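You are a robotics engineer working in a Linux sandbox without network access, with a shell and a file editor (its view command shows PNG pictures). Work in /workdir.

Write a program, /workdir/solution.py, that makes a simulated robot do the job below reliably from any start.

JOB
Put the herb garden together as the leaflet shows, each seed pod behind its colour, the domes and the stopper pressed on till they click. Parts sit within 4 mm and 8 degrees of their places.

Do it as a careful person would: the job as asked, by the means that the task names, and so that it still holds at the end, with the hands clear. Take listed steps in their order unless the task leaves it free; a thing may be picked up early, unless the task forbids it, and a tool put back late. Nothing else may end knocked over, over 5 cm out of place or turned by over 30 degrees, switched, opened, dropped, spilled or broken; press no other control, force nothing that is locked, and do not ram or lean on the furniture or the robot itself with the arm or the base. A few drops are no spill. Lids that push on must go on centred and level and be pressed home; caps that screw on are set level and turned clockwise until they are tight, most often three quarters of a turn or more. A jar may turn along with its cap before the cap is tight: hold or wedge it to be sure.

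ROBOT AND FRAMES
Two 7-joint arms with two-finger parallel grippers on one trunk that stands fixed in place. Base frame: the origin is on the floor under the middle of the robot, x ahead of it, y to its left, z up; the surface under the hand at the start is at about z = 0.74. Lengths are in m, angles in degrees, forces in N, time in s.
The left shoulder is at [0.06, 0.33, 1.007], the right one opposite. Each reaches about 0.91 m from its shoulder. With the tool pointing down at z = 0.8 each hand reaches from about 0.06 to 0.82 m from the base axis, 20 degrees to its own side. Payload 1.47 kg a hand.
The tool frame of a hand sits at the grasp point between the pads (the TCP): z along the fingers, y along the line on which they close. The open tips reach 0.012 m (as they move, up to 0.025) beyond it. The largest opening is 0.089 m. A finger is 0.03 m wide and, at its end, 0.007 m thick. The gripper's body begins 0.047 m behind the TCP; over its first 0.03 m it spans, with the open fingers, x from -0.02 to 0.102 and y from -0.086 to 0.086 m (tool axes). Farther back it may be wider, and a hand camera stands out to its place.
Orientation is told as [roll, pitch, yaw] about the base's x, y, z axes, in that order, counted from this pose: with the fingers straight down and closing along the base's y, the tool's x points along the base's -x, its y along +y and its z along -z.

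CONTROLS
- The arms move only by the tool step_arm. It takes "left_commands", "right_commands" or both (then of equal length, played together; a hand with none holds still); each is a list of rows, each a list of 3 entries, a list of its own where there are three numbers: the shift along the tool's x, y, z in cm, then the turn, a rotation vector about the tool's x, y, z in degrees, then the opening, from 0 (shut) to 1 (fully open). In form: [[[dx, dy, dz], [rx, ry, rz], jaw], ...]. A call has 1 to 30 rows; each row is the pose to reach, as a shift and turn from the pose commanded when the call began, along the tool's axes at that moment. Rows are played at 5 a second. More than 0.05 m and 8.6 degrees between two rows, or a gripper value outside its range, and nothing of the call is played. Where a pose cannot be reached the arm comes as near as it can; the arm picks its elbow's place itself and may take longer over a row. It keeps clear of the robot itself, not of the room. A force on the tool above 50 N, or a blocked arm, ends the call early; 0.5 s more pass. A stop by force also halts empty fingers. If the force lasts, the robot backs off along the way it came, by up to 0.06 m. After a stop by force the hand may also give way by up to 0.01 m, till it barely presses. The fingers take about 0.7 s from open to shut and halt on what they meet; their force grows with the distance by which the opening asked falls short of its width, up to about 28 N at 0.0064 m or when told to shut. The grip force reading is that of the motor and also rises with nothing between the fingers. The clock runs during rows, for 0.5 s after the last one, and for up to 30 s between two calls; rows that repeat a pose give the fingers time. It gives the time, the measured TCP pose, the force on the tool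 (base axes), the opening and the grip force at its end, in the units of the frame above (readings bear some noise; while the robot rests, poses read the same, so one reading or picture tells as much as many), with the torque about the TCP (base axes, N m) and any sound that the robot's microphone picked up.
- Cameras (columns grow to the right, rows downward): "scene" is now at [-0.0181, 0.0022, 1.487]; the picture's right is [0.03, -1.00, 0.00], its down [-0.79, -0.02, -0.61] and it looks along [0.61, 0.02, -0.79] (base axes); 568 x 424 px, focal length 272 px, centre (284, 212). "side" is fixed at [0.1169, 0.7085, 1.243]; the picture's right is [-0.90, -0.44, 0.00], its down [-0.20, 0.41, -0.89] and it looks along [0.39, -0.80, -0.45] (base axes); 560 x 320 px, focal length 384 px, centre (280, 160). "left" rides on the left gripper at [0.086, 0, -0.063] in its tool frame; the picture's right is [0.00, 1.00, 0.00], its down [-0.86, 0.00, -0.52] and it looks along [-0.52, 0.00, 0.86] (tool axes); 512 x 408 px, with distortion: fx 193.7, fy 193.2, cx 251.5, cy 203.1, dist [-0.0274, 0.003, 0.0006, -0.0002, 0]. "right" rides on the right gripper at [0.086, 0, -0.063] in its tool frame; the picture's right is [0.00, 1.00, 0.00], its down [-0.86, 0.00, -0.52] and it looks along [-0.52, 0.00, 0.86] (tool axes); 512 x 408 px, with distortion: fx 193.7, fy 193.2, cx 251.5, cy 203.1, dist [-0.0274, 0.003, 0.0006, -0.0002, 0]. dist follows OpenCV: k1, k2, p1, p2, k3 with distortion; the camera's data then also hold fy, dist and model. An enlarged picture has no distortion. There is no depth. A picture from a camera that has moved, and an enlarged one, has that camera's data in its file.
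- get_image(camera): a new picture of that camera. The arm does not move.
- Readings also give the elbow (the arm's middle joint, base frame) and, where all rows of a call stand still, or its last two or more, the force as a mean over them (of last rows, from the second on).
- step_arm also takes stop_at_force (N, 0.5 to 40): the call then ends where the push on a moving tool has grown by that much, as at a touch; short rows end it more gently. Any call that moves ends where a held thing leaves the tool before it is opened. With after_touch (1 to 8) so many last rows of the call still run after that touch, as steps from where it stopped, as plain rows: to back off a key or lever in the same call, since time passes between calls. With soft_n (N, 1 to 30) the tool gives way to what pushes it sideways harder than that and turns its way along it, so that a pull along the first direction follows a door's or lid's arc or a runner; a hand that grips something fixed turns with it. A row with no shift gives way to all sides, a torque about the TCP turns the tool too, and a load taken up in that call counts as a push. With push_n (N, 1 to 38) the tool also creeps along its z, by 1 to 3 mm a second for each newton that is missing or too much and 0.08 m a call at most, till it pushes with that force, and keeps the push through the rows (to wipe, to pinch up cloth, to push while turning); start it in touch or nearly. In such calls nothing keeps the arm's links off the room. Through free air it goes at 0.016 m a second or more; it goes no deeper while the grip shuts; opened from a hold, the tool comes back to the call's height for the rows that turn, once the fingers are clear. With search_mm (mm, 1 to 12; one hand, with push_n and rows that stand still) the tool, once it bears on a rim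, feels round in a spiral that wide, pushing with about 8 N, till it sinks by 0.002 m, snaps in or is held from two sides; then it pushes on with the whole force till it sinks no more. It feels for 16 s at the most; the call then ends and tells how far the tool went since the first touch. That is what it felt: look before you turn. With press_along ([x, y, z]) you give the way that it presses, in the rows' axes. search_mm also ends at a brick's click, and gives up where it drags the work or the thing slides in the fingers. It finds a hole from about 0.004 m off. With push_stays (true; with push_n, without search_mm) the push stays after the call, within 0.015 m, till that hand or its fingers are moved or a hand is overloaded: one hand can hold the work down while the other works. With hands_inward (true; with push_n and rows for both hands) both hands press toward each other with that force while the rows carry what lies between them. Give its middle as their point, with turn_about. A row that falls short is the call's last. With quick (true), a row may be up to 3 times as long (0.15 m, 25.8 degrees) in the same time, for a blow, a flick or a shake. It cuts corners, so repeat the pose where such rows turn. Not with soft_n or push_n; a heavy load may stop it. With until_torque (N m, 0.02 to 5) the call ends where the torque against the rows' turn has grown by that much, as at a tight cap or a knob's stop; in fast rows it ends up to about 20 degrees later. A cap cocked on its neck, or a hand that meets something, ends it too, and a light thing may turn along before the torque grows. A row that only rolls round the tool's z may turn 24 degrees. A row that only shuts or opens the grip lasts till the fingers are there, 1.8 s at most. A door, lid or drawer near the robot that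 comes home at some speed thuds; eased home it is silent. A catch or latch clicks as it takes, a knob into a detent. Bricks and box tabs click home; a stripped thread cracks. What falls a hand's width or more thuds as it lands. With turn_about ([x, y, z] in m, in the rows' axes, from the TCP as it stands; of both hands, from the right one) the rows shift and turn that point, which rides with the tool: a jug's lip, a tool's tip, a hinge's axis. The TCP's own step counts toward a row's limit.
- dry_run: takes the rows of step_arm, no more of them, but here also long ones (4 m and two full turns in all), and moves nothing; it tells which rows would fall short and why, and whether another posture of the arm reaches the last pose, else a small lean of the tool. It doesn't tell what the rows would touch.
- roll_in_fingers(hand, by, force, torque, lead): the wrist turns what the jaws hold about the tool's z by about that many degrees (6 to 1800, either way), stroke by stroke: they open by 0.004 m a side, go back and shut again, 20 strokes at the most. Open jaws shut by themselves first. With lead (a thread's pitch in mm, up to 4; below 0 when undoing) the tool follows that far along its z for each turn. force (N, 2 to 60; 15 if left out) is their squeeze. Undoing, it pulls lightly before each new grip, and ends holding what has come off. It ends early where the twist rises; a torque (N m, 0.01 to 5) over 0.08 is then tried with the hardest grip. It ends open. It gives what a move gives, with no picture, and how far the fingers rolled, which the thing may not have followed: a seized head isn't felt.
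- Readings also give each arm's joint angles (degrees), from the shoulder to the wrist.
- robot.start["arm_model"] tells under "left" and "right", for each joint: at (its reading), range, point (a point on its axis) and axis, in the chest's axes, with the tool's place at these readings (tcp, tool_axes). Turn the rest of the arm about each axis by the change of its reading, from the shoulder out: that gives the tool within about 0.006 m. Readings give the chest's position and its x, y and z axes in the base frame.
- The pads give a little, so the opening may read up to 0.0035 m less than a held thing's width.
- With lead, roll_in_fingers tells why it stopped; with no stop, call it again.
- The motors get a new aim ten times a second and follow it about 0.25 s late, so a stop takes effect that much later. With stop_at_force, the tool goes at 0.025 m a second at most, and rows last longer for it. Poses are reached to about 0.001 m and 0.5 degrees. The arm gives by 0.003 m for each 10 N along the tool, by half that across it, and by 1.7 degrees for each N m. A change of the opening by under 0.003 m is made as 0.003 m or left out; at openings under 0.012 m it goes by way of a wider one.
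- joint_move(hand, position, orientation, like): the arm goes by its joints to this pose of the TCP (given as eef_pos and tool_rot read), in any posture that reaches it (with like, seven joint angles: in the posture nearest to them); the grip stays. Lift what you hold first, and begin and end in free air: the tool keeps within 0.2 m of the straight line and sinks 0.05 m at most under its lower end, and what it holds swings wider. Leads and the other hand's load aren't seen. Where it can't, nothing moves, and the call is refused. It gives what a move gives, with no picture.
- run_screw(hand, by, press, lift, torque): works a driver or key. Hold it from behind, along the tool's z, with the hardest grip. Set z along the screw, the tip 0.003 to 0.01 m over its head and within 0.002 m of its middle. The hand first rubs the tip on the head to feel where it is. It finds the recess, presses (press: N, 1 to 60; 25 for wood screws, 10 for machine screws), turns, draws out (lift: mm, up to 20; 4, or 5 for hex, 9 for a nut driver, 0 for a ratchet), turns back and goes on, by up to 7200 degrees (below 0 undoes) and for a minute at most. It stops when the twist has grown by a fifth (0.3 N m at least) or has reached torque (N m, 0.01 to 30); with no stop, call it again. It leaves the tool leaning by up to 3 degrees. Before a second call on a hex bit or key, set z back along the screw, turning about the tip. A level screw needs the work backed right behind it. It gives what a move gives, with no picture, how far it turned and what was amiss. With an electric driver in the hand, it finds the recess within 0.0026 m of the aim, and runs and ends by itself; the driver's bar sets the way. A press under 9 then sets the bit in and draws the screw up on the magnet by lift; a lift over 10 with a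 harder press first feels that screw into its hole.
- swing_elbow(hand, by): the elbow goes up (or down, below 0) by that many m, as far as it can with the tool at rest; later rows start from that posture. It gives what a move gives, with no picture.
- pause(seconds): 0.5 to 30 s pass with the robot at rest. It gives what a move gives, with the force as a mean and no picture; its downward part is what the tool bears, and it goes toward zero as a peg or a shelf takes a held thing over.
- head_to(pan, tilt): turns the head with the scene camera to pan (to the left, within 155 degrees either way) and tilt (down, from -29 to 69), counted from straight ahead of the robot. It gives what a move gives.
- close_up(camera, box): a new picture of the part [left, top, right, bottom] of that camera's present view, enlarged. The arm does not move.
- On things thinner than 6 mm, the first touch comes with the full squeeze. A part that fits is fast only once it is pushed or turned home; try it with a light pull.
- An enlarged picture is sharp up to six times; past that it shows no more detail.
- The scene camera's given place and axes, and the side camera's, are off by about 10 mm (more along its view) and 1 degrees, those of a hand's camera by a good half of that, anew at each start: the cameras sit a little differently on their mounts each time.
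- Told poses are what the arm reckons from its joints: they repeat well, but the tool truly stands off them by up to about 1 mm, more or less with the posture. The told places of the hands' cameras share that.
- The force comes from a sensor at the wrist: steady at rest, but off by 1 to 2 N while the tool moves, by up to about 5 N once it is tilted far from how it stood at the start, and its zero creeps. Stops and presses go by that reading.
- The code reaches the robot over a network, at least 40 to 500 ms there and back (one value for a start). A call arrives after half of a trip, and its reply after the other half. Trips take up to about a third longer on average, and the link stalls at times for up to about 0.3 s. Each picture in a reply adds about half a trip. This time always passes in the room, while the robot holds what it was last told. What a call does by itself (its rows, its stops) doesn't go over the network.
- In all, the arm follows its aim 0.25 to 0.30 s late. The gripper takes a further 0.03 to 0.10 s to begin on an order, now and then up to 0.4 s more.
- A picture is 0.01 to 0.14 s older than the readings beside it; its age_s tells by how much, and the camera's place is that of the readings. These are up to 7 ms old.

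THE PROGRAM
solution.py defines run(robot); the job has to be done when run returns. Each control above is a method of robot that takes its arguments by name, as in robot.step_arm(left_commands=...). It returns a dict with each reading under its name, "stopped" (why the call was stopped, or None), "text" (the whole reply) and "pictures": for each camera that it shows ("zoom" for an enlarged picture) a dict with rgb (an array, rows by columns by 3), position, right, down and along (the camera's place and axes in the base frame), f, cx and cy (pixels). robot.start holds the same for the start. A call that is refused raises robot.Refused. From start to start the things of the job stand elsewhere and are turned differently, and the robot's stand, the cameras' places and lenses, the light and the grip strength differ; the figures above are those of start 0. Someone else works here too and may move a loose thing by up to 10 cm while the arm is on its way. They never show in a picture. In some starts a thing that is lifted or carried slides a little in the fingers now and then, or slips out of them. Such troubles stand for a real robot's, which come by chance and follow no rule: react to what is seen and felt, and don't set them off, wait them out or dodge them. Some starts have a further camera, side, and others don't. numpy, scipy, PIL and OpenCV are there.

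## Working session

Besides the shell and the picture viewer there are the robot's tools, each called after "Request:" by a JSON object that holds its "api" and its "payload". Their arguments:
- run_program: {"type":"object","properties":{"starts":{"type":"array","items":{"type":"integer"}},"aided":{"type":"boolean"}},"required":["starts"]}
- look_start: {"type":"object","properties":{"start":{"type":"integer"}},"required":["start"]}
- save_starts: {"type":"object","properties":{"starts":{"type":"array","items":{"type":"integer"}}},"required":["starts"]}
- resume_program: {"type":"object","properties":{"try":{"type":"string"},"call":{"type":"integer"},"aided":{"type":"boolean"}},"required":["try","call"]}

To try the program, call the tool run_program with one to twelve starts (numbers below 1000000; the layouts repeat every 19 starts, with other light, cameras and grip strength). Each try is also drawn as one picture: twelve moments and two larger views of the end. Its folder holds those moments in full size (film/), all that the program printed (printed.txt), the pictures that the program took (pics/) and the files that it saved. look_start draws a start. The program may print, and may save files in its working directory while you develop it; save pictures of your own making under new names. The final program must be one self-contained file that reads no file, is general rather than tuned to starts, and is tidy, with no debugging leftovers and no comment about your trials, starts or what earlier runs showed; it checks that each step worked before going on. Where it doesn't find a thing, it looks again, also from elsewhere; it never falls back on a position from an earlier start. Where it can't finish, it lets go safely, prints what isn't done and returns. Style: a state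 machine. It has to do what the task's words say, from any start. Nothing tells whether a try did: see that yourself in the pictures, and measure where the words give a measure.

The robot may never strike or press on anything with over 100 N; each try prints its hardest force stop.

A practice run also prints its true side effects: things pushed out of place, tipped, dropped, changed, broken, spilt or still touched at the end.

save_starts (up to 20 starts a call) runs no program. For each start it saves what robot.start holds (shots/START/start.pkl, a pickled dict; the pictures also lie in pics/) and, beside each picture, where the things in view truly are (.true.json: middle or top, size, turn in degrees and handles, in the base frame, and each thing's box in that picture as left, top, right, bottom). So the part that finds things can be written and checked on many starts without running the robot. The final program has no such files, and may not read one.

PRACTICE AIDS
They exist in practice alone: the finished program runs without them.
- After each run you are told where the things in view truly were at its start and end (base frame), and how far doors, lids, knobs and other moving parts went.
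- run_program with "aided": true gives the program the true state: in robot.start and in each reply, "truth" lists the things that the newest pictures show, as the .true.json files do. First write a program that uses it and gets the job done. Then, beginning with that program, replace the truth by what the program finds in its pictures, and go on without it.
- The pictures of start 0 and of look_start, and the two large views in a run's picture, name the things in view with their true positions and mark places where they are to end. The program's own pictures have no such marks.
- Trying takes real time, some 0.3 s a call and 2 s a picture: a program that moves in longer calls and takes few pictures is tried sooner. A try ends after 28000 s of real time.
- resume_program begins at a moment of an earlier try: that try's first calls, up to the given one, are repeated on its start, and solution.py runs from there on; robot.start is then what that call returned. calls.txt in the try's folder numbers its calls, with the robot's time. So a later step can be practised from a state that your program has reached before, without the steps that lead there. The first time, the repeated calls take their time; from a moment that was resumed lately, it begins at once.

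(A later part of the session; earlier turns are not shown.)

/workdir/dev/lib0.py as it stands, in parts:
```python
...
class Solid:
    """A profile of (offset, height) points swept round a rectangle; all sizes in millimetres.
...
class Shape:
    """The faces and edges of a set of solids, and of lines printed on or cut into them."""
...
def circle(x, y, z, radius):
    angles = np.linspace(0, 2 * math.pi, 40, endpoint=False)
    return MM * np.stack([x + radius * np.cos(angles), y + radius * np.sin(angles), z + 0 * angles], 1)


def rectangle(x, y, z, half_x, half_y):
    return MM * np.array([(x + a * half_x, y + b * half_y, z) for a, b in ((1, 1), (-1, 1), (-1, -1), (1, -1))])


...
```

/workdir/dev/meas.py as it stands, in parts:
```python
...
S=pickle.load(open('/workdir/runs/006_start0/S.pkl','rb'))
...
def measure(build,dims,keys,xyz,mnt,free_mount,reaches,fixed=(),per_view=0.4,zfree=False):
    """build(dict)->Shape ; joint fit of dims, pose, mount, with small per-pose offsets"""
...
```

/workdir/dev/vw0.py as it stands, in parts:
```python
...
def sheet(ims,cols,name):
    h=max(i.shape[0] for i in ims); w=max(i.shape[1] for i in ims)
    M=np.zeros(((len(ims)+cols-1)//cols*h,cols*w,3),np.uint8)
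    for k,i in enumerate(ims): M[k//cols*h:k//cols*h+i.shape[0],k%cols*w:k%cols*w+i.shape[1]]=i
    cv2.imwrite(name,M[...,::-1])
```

```bash
cd /workdir/dev
cat > m6.py <<'E'
from meas import *
m=[-3.1,4.55,4.15,-0.57,-0.06,0.71]
def pod(d): return Shape([Solid([(d['r0'],0),(d['r1'],d['z1']),(d['r'],d['z1']),(d['r'],d['h']-d['c']),(d['r']-d['c'],d['h'])],marks=(2,4))],[circle(0,0,d['h'],d['ri'])])
keys=[k for k in S if k.startswith('pod')]
ims,_=measure(pod,dict(r0=11.5,r1=13.5,z1=21,r=14,h=56,ri=5,c=0.5),keys,[388,-337.5,744,0],m,False,[2,2,1,1,0.7],fixed=('c',),per_view=0.5)
def tank(d):
    R=d['R']; h=d['h']; t=d['t']
    return Shape([Solid([(R-1,0),(R,1),(R,h-t/2),(R-.146*t,h-.146*t),(R-t/2,h),(R-.854*t,h-.146*t),(R-t,h-t/2),(R-t,3)],(d['a']-R,d['b']-R),marks=()),
      Solid([(d['ro'],3),(d['ro'],d['rh']),(d['ri'],d['rh']),(d['ri'],3)],at=(d['rx'],d['ry']),marks=(1,2),closed=True),
      Solid([(2,0),(2,d['sh']-2),(1.41,d['sh']-.59),(0,d['sh'])],(d['sl']/2-2,d['sw']/2-2),(0,d['sy']),marks=())],[rectangle(0,d['sy'],d['sh'],d['ia'],d['ib'])])
keys=[k for k in S if k[:4] in('tank','sock','ring')]
D=dict(R=12,t=2.5,h=70,a=135,b=59,ro=19.5,ri=17,rh=15,rx=-38,ry=23,sy=73.5,sl=37,sw=29,sh=70,ia=12.5,ib=8.5)
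ims2,_=measure(tank,D,keys,[567.5,-70.5,740,-90],m,False,[3,2,2,1,1,0.7],fixed=('t',))
def stop(d): return Shape([Solid([(d['r0'],0),(d['r1'],d['z1']),(d['r'],d['z1']),(d['r'],d['h']-d['c']),(d['r']-d['c'],d['h'])],marks=(2,3,4))])
keys=[k for k in S if k.startswith('stop')]
ims3,_=measure(stop,dict(r0=8.5,r1=9,z1=7.5,r=12.5,h=21.5,c=1.2),keys,[457,-429.5,744,0],m,False,[2,2,1,1,0.5],per_view=0.5)
sheet(ims[:3]+[ims2[i] for i in (0,1,2,4,5,8)]+ims3[:3],3,'/workdir/pics/m.png')
E
python3 m6.py | grep -v "per view"
```

```text
{'r0': 11.19, 'r1': 13.96, 'z1': 22.64, 'r': 13.99, 'h': 56.58, 'ri': 4.95, 'c': 0.5}
pose [ 387.75 -338.15  744.      0.33] mount [-3.1   4.55  4.15 -0.57 -0.06  0.71]
med res [0.23 0.19 0.24 0.26 0.19 0.2 ]
{'R': 11.45, 't': 2.5, 'h': 72.1, 'a': 134.68, 'b': 58.63, 'ro': 18.71, 'ri': 18.68, 'rh': 18.5, 'rx': -37.4, 'ry': 21.49, 'sy': 72.23, 'sl': 36.17, 'sw': 27.73, 'sh': 71.42, 'ia': 12.21, 'ib': 8.21}
pose [568.64 -70.84 740.   -90.24] mount [-3.1   4.55  4.15 -0.57 -0.06  0.71]
 -1.2  -1.85]
med res [0.55 0.29 0.73 0.17 0.19 0.5  0.36 0.2  0.65 0.28 0.3  0.77 0.29 0.47 0.47 0.19 0.21 0.72 0.43 0.54 1.   0.34 0.18 0.88 0.34 0.31 0.61 0.59 0.5  0.91]
{'r0': 7.89, 'r1': 12.47, 'z1': 8.24, 'r': 12.52, 'h': 21.81, 'c': 1.51}
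pose [ 456.69 -429.91  744.     -0.6 ] mount [-3.1   4.55  4.15 -0.57 -0.06  0.71]
med res [0.16 0.13 0.23 0.17 0.14 0.27]
```

View /workdir/pics/m.png

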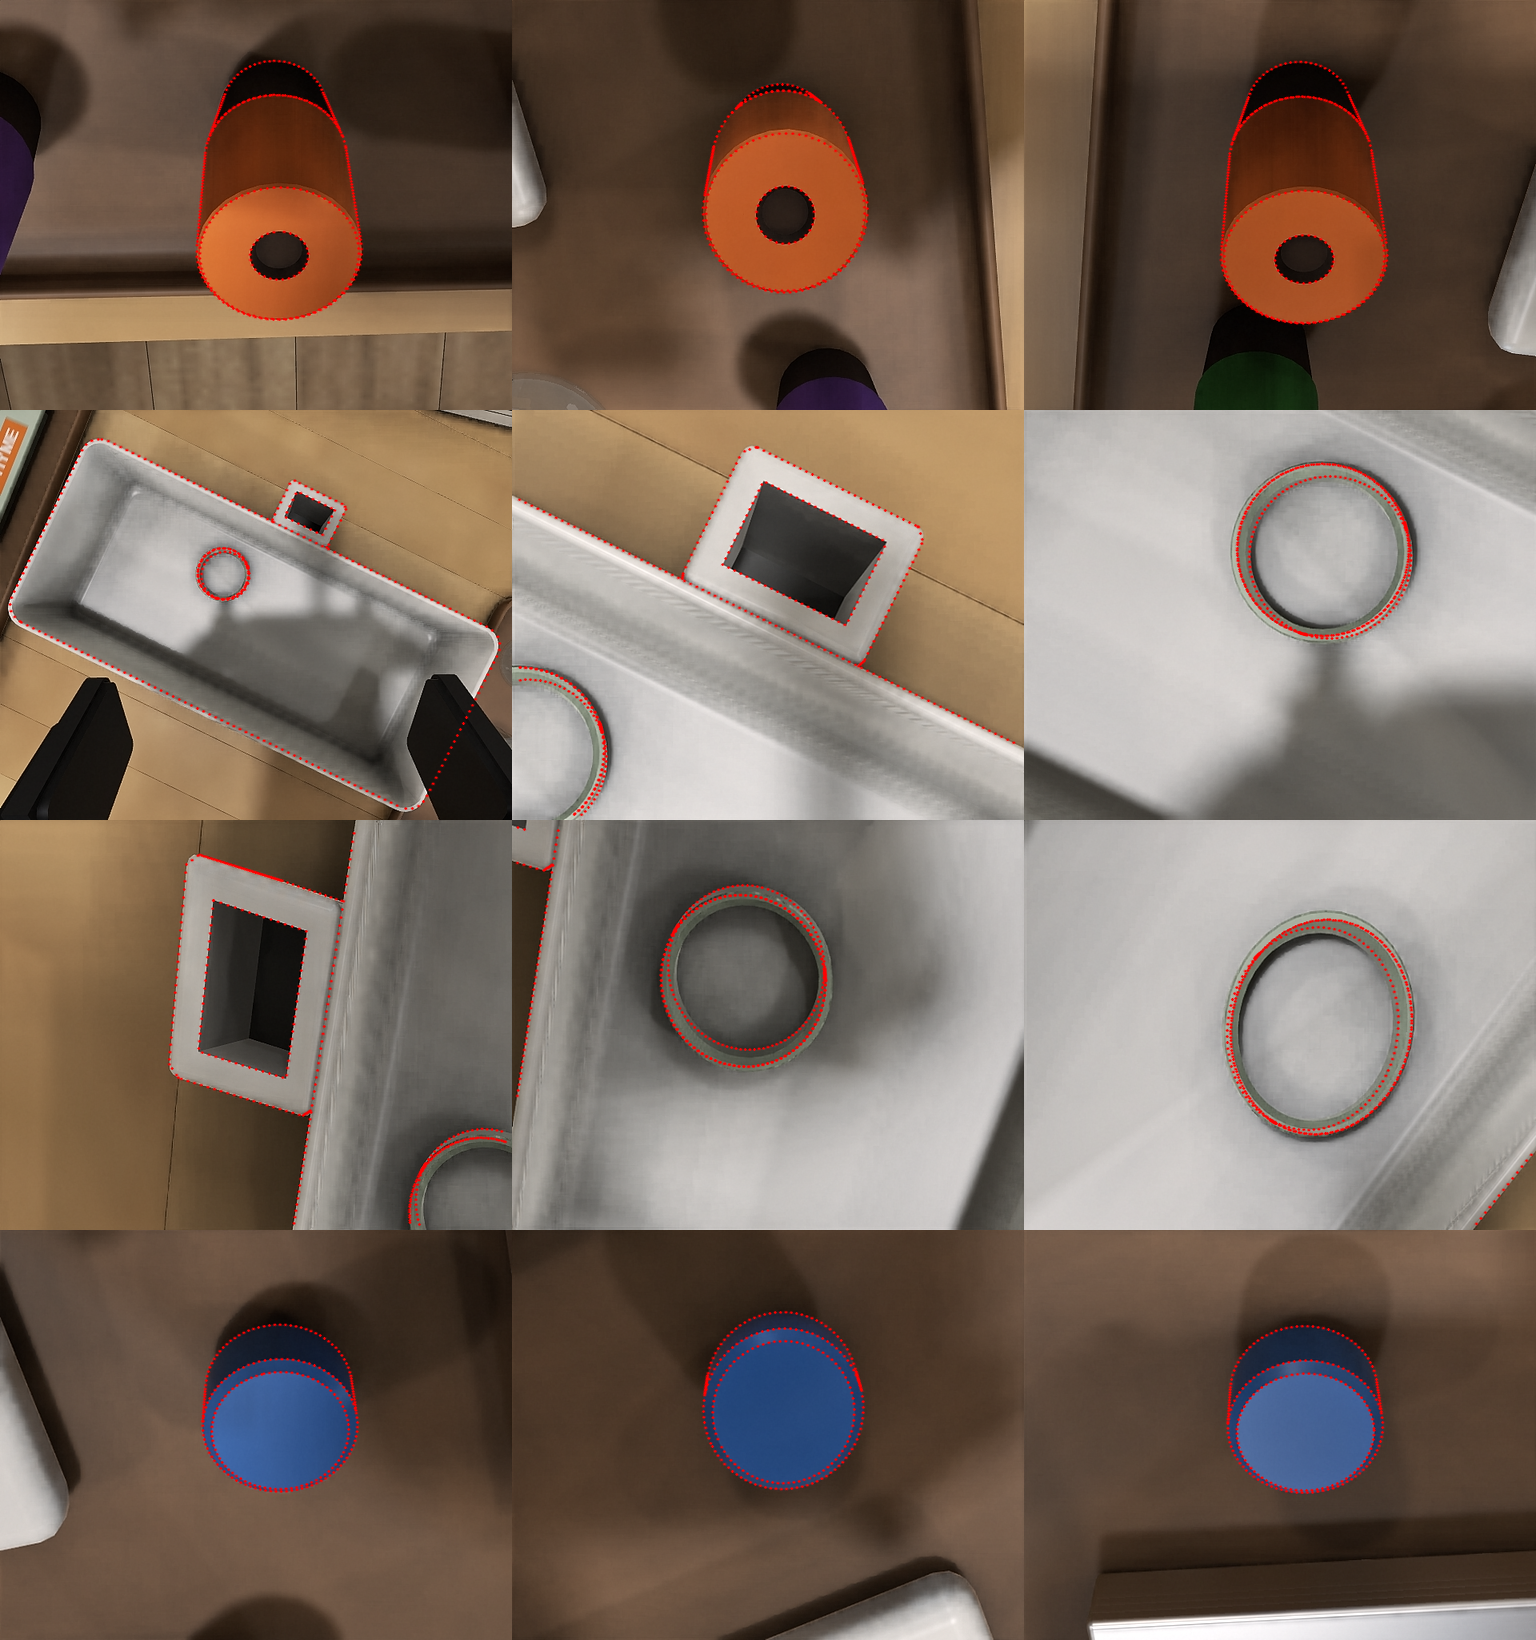

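```bash
cd /workdir/dev; cat > m7.py <<'E'
from meas import *
m=[-3.1,4.55,3.7,-0.57,-0.06,0.71]; ml=[5.6,-2,-5.5,-.53,.2,-.24]
def crop(im): return im[60:350,90:430]
def ring(d): return Shape([Solid([(d['ro'],d['f']),(d['ro'],d['rh']),(d['ri'],d['rh']),(d['rb'],d['f'])],marks=(1,2),closed=True)])
keys=[k for k in S if k[:4] in('ring',) and k not in('ring_r3','ring_r3b','ring_r2b')]
ims,_=measure(ring,dict(ro=19.5,ri=18.3,rb=16.7,rh=15,f=3),keys,[590.5,-33,740,-90],m,False,[2,1.5,1,0.7,0.5,0.5],per_view=0.5)
ims=[crop(i) for i in ims[:4]]
def bask(d): return Shape([Solid([(d['r0'],0),(d['r1'],d['z1']),(d['rf'],d['z1']),(d['rf'],d['z2']),(d['rc'],d['z2']),(d['rc'],d['h']),(d['ri'],d['h']),(d['ri'],d['z1']),(12,2)],marks=(3,4,5,6))])
keys=[k for k in S if k.startswith('bask_r')]
D=dict(r0=13.5,r1=16.5,z1=33,rf=22.5,z2=36,rc=19,h=44,ri=16)
i2,_=measure(bask,D,keys,[396,316.5,744,0],m,False,[2,1.5,1,0.7,0.5,0.5],per_view=0.5)
keys=[k for k in S if k.startswith('bask_l')]
i3,_=measure(bask,D,keys,[471,321.5,743,0],ml,False,[2,1.5,1,0.7,0.5,0.5],per_view=0.5)
g=lambda i:crop(((i/255.)**0.5*255).astype('u1'))
ims+=[g(i) for i in i2[:2]+i3[-2:]]
def filt(d): return Shape([Solid([(d['r0'],0),(d['r'],d['z1']),(d['r'],d['h']-d['c']),(d['r']-d['c'],d['h'])],marks=(2,3))])
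keys=[k for k in S if k.startswith('filt_l')]
i2,_=measure(filt,dict(r0=15,r=16,z1=2,h=52,c=1.2),keys,[622,331,743,0],ml,False,[2,1.5,1,0.7,0.5,0.5],per_view=0.5,fixed=('z1',))
ims+=[crop(i) for i in i2[:2]+i2[-2:]]
sheet(ims,4,'/workdir/pics/m.png')
keys=[k for k in S if k.startswith('dome')]
def enh(i):
    i=i.astype('f4'); mu=np.median(i.reshape(-1,3),0); return np.clip(128+(i-mu)*3.5,0,255).astype('u1')
sheet([enh(S[k]['rgb'])[30:380,60:460] for k in keys[:6]],3,'/workdir/pics/m2.png')
E
python3 m7.py | grep -E "^\{|pose|med"
```

```text
{'ro': 18.88, 'ri': 18.94, 'rb': 17.31, 'rh': 16.03, 'f': 2.99}
pose [590.31 -33.08 740.   -90.31] mount [-3.1   4.55  3.7  -0.57 -0.06  0.71]
med res [0.59 0.48 0.48 0.56 0.72 0.52 0.68]
{'r0': 14.22, 'r1': 17.64, 'z1': 34.36, 'rf': 22.59, 'z2': 37.39, 'rc': 19.28, 'h': 45.45, 'ri': 16.32}
pose [396.48 316.05 744.     2.98] mount [-3.1   4.55  3.7  -0.57 -0.06  0.71]
med res [0.12 0.21 0.14]
{'r0': 14.33, 'r1': 17.29, 'z1': 33.76, 'rf': 22.54, 'z2': 36.73, 'rc': 19.24, 'h': 44.76, 'ri': 16.18}
pose [470.75 321.58 743.     2.81] mount [ 5.6  -2.   -5.5  -0.53  0.2  -0.24]
med res [0.19 0.21 0.2  0.24 0.24]
{'r0': 14.8, 'r': 16.03, 'z1': 2.0, 'h': 51.63, 'c': -0.09}
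pose [621.23 330.83 743.     0.92] mount [ 5.6  -2.   -5.5  -0.53  0.2  -0.24]
med res [0.1  0.5  0.4  0.44 0.65 0.49]
```

View /workdir/pics/m.png

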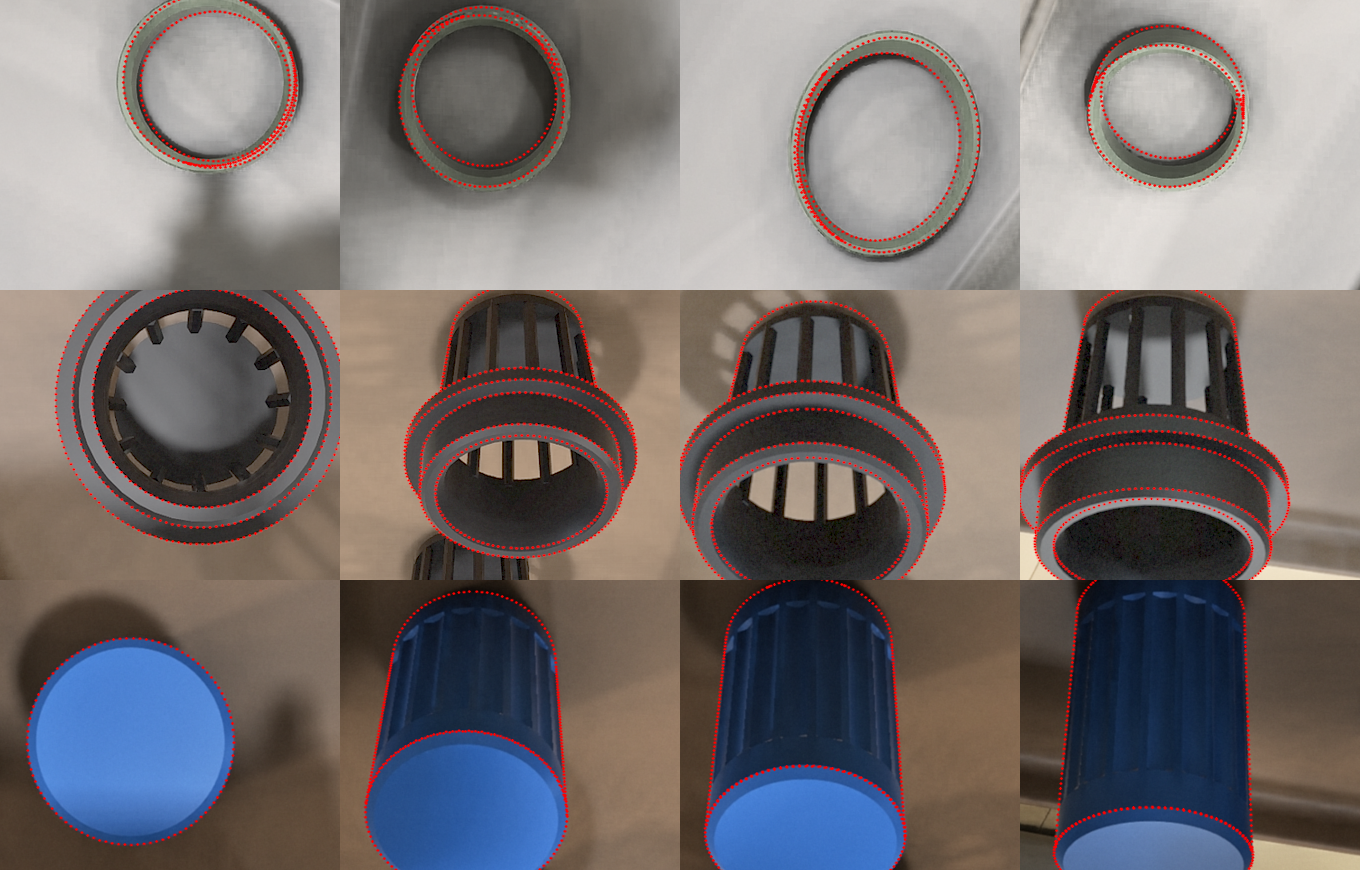

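View /workdir/pics/m2.png

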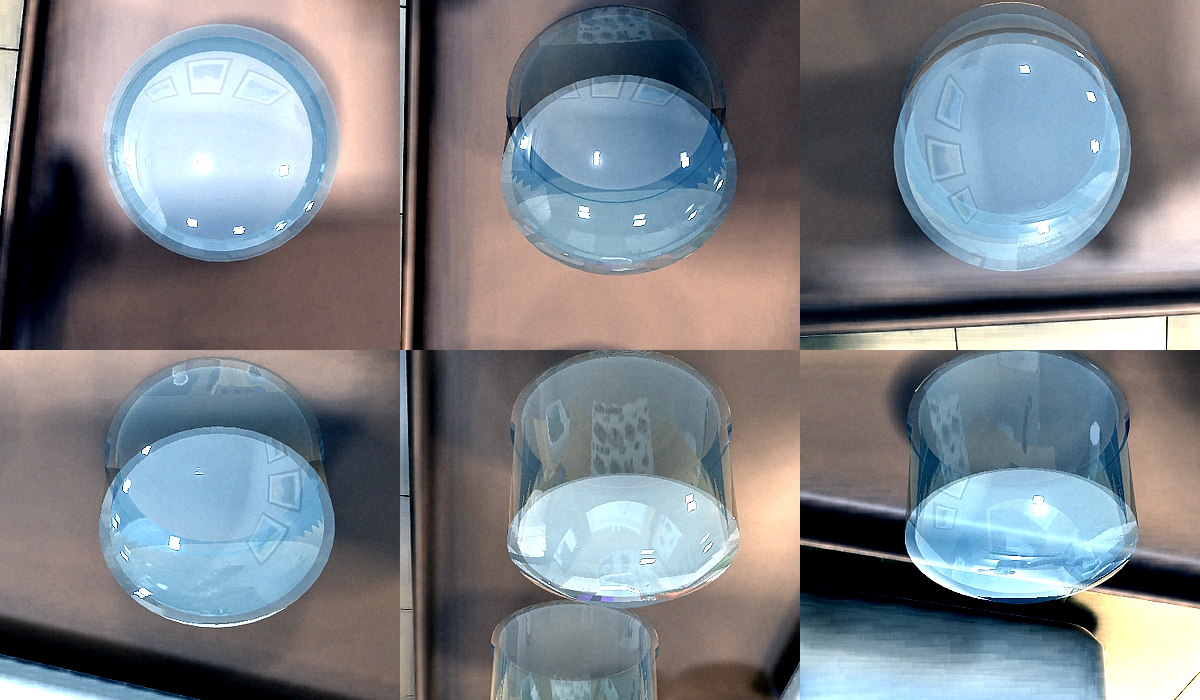

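```bash
cd /workdir/dev; cat > m8.py <<'E'
from meas import *
m=[-3.1,4.55,3.7,-0.57,-0.06,0.71]; ml=[5.6,-2,-5.5,-.53,.2,-.24]
def crop(im): return im[60:350,90:430]
def ring(d): return Shape([Solid([(d['ro'],d['f']),(d['ro'],d['rh']),(d['ri'],d['rh']),(d['ri'],d['f'])],marks=(1,2),closed=True)])
keys=[k for k in S if k[:4] in('ring',) and k not in('ring_r3','ring_r3b','ring_r2b')]
ims,_=measure(ring,dict(ro=20.3,ri=17.7,rh=15,f=3),keys,[590.5,-33,740,-90],m,False,[1,1,0.7,0.5,0.5],per_view=0.5)
ims=[crop(i) for i in ims[:4]]
def filt(d): return Shape([Solid([(d['r0'],0),(d['r'],d['z1']),(d['r'],d['h']-d['c']),(d['r']-d['c'],d['h'])],marks=(2,3))])
keys=[k for k in S if k.startswith('filt_l')]
i2,_=measure(filt,dict(r0=15,r=16,z1=2,h=52.8,c=1.4),keys,[621.3,331,743,0],ml,False,[0.7,0.5,0.5],per_view=0.5,fixed=('z1',))
def enh(i):
    i=i.astype('f4'); mu=np.median(i.reshape(-1,3),0); return np.clip(128+(i-mu)*3.5,0,255).astype('u1')
keys=[k for k in S if k.startswith('dome')]
for k in keys: S[k]['rgb']=enh(S[k]['rgb'])
def dome(d): return Shape([Solid([(d['ri'],0),(d['r'],0),(d['r2'],d['z1']),(d['r2']*0.7,d['z1']+(d['h']-d['z1'])*d['k']),(d['r2']*0.35,d['z1']+(d['h']-d['z1'])*0.9),(0.5,d['h'])],marks=(0,1,2))],clear=True)
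i2,_=measure(dome,dict(ri=20,r=22,r2=22,z1=28,h=34,k=0.55),keys[:5],[556,-274.5,744,0],m,False,[2,1.5,1,0.7,0.5,0.5],per_view=0.5,fixed=('h','k'))
ims+=[crop(i) for i in i2[1:5]]
sheet(ims,4,'/workdir/pics/m.png')
def rb(x,y,z,a,b,h,c): return Solid([(0,z),(c,z+c),(c,z+h-c),(0.707*c,z+h-0.293*c),(0,z+h)],(a/2-c,b/2-c),(x,y),marks=())
def lamp(d): return Shape([rb(0,0,0,d['sa'],d['sb'],d['sh'],1.5),rb(0,-30,0,d['aw'],40,d['ah'],1.5),Solid([(d['R']-2,0),(d['R'],2),(d['R'],d['hh']-2),(d['R']-.6,d['hh']-.6),(d['R']-2,d['hh'])],(d['hl']/2-d['R'],d['hw']/2-d['R']),(0,d['hy']),marks=())])
keys=[k for k in S if k[:4] in('lamp','slee')]
i2,_=measure(lamp,dict(sa=35,sb=27,sh=34,aw=28,ah=12,R=4,hh=14,hl=200,hw=52,hy=-78),keys,[539.3,-438.5,744,179],m,False,[3,3,2,1.5,1,0.7],per_view=0.5)
def post(d): return Shape([rb(0,0,0,d['l'],d['w'],d['h'],0.8)])
keys=[k for k in S if k[:4] in('post',)]
i3,_=measure(post,dict(l=190,w=24,h=16),keys,[509,-484.5,744,-1],m,False,[3,2,1.5,1,0.7],per_view=0.5)
sheet([i2[0],i2[3],i2[7],i3[1],S['fing1b']['rgb'],S['fing0.45b']['rgb']],3,'/workdir/pics/m2.png')
print([(k,S[k]['f'],S[k]['cx'],S[k]['cy'],S[k]['rgb'].shape) for k in S if k.startswith('fing1')])
E
python3 m8.py | grep -E "^\{|pose|med|fing"
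```

```text
{'ro': 19.89, 'ri': 17.57, 'rh': 14.66, 'f': 3.29}
pose [590.46 -33.01 740.   -90.56] mount [-3.1   4.55  3.7  -0.57 -0.06  0.71]
med res [0.62 0.7  0.38 0.74 0.61 0.55 0.55]
{'r0': 15.02, 'r': 16.08, 'z1': 2.0, 'h': 53.16, 'c': 1.49}
pose [621.24 330.85 743.     0.87] mount [ 5.6  -2.   -5.5  -0.53  0.2  -0.24]
med res [0.15 0.42 0.23 0.4  0.57 0.26]
{'ri': 20.48, 'r': 22.66, 'r2': 21.65, 'z1': 29.56, 'h': 34.0, 'k': 0.55}
pose [ 555.4  -275.1   744.     -0.96] mount [-3.1   4.55  3.7  -0.57 -0.06  0.71]
med res [0.29 0.35 0.34 0.23 0.44]
{'sa': 36.16, 'sb': 27.13, 'sh': 33.79, 'aw': 27.97, 'ah': 13.16, 'R': 5.38, 'hh': 13.64, 'hl': 200.2, 'hw': 53.35, 'hy': -77.3}
pose [ 538.31 -439.2   744.    179.13] mount [-3.1   4.55  3.7  -0.57 -0.06  0.71]
med res [0.25 0.24 0.36 0.28 0.33 0.22 0.22 0.17 0.27 0.2  0.32 0.37 0.28 0.22]
{'l': 190.99, 'w': 23.62, 'h': 15.78}
pose [ 508.62 -484.77  744.     -0.88] mount [-3.1   4.55  3.7  -0.57 -0.06  0.71]
med res [0.1  0.32 0.13 0.49 0.22 0.13 0.17]
[('fing1b', 182.4, 250.9, 204.5, (410, 512, 3))]
```

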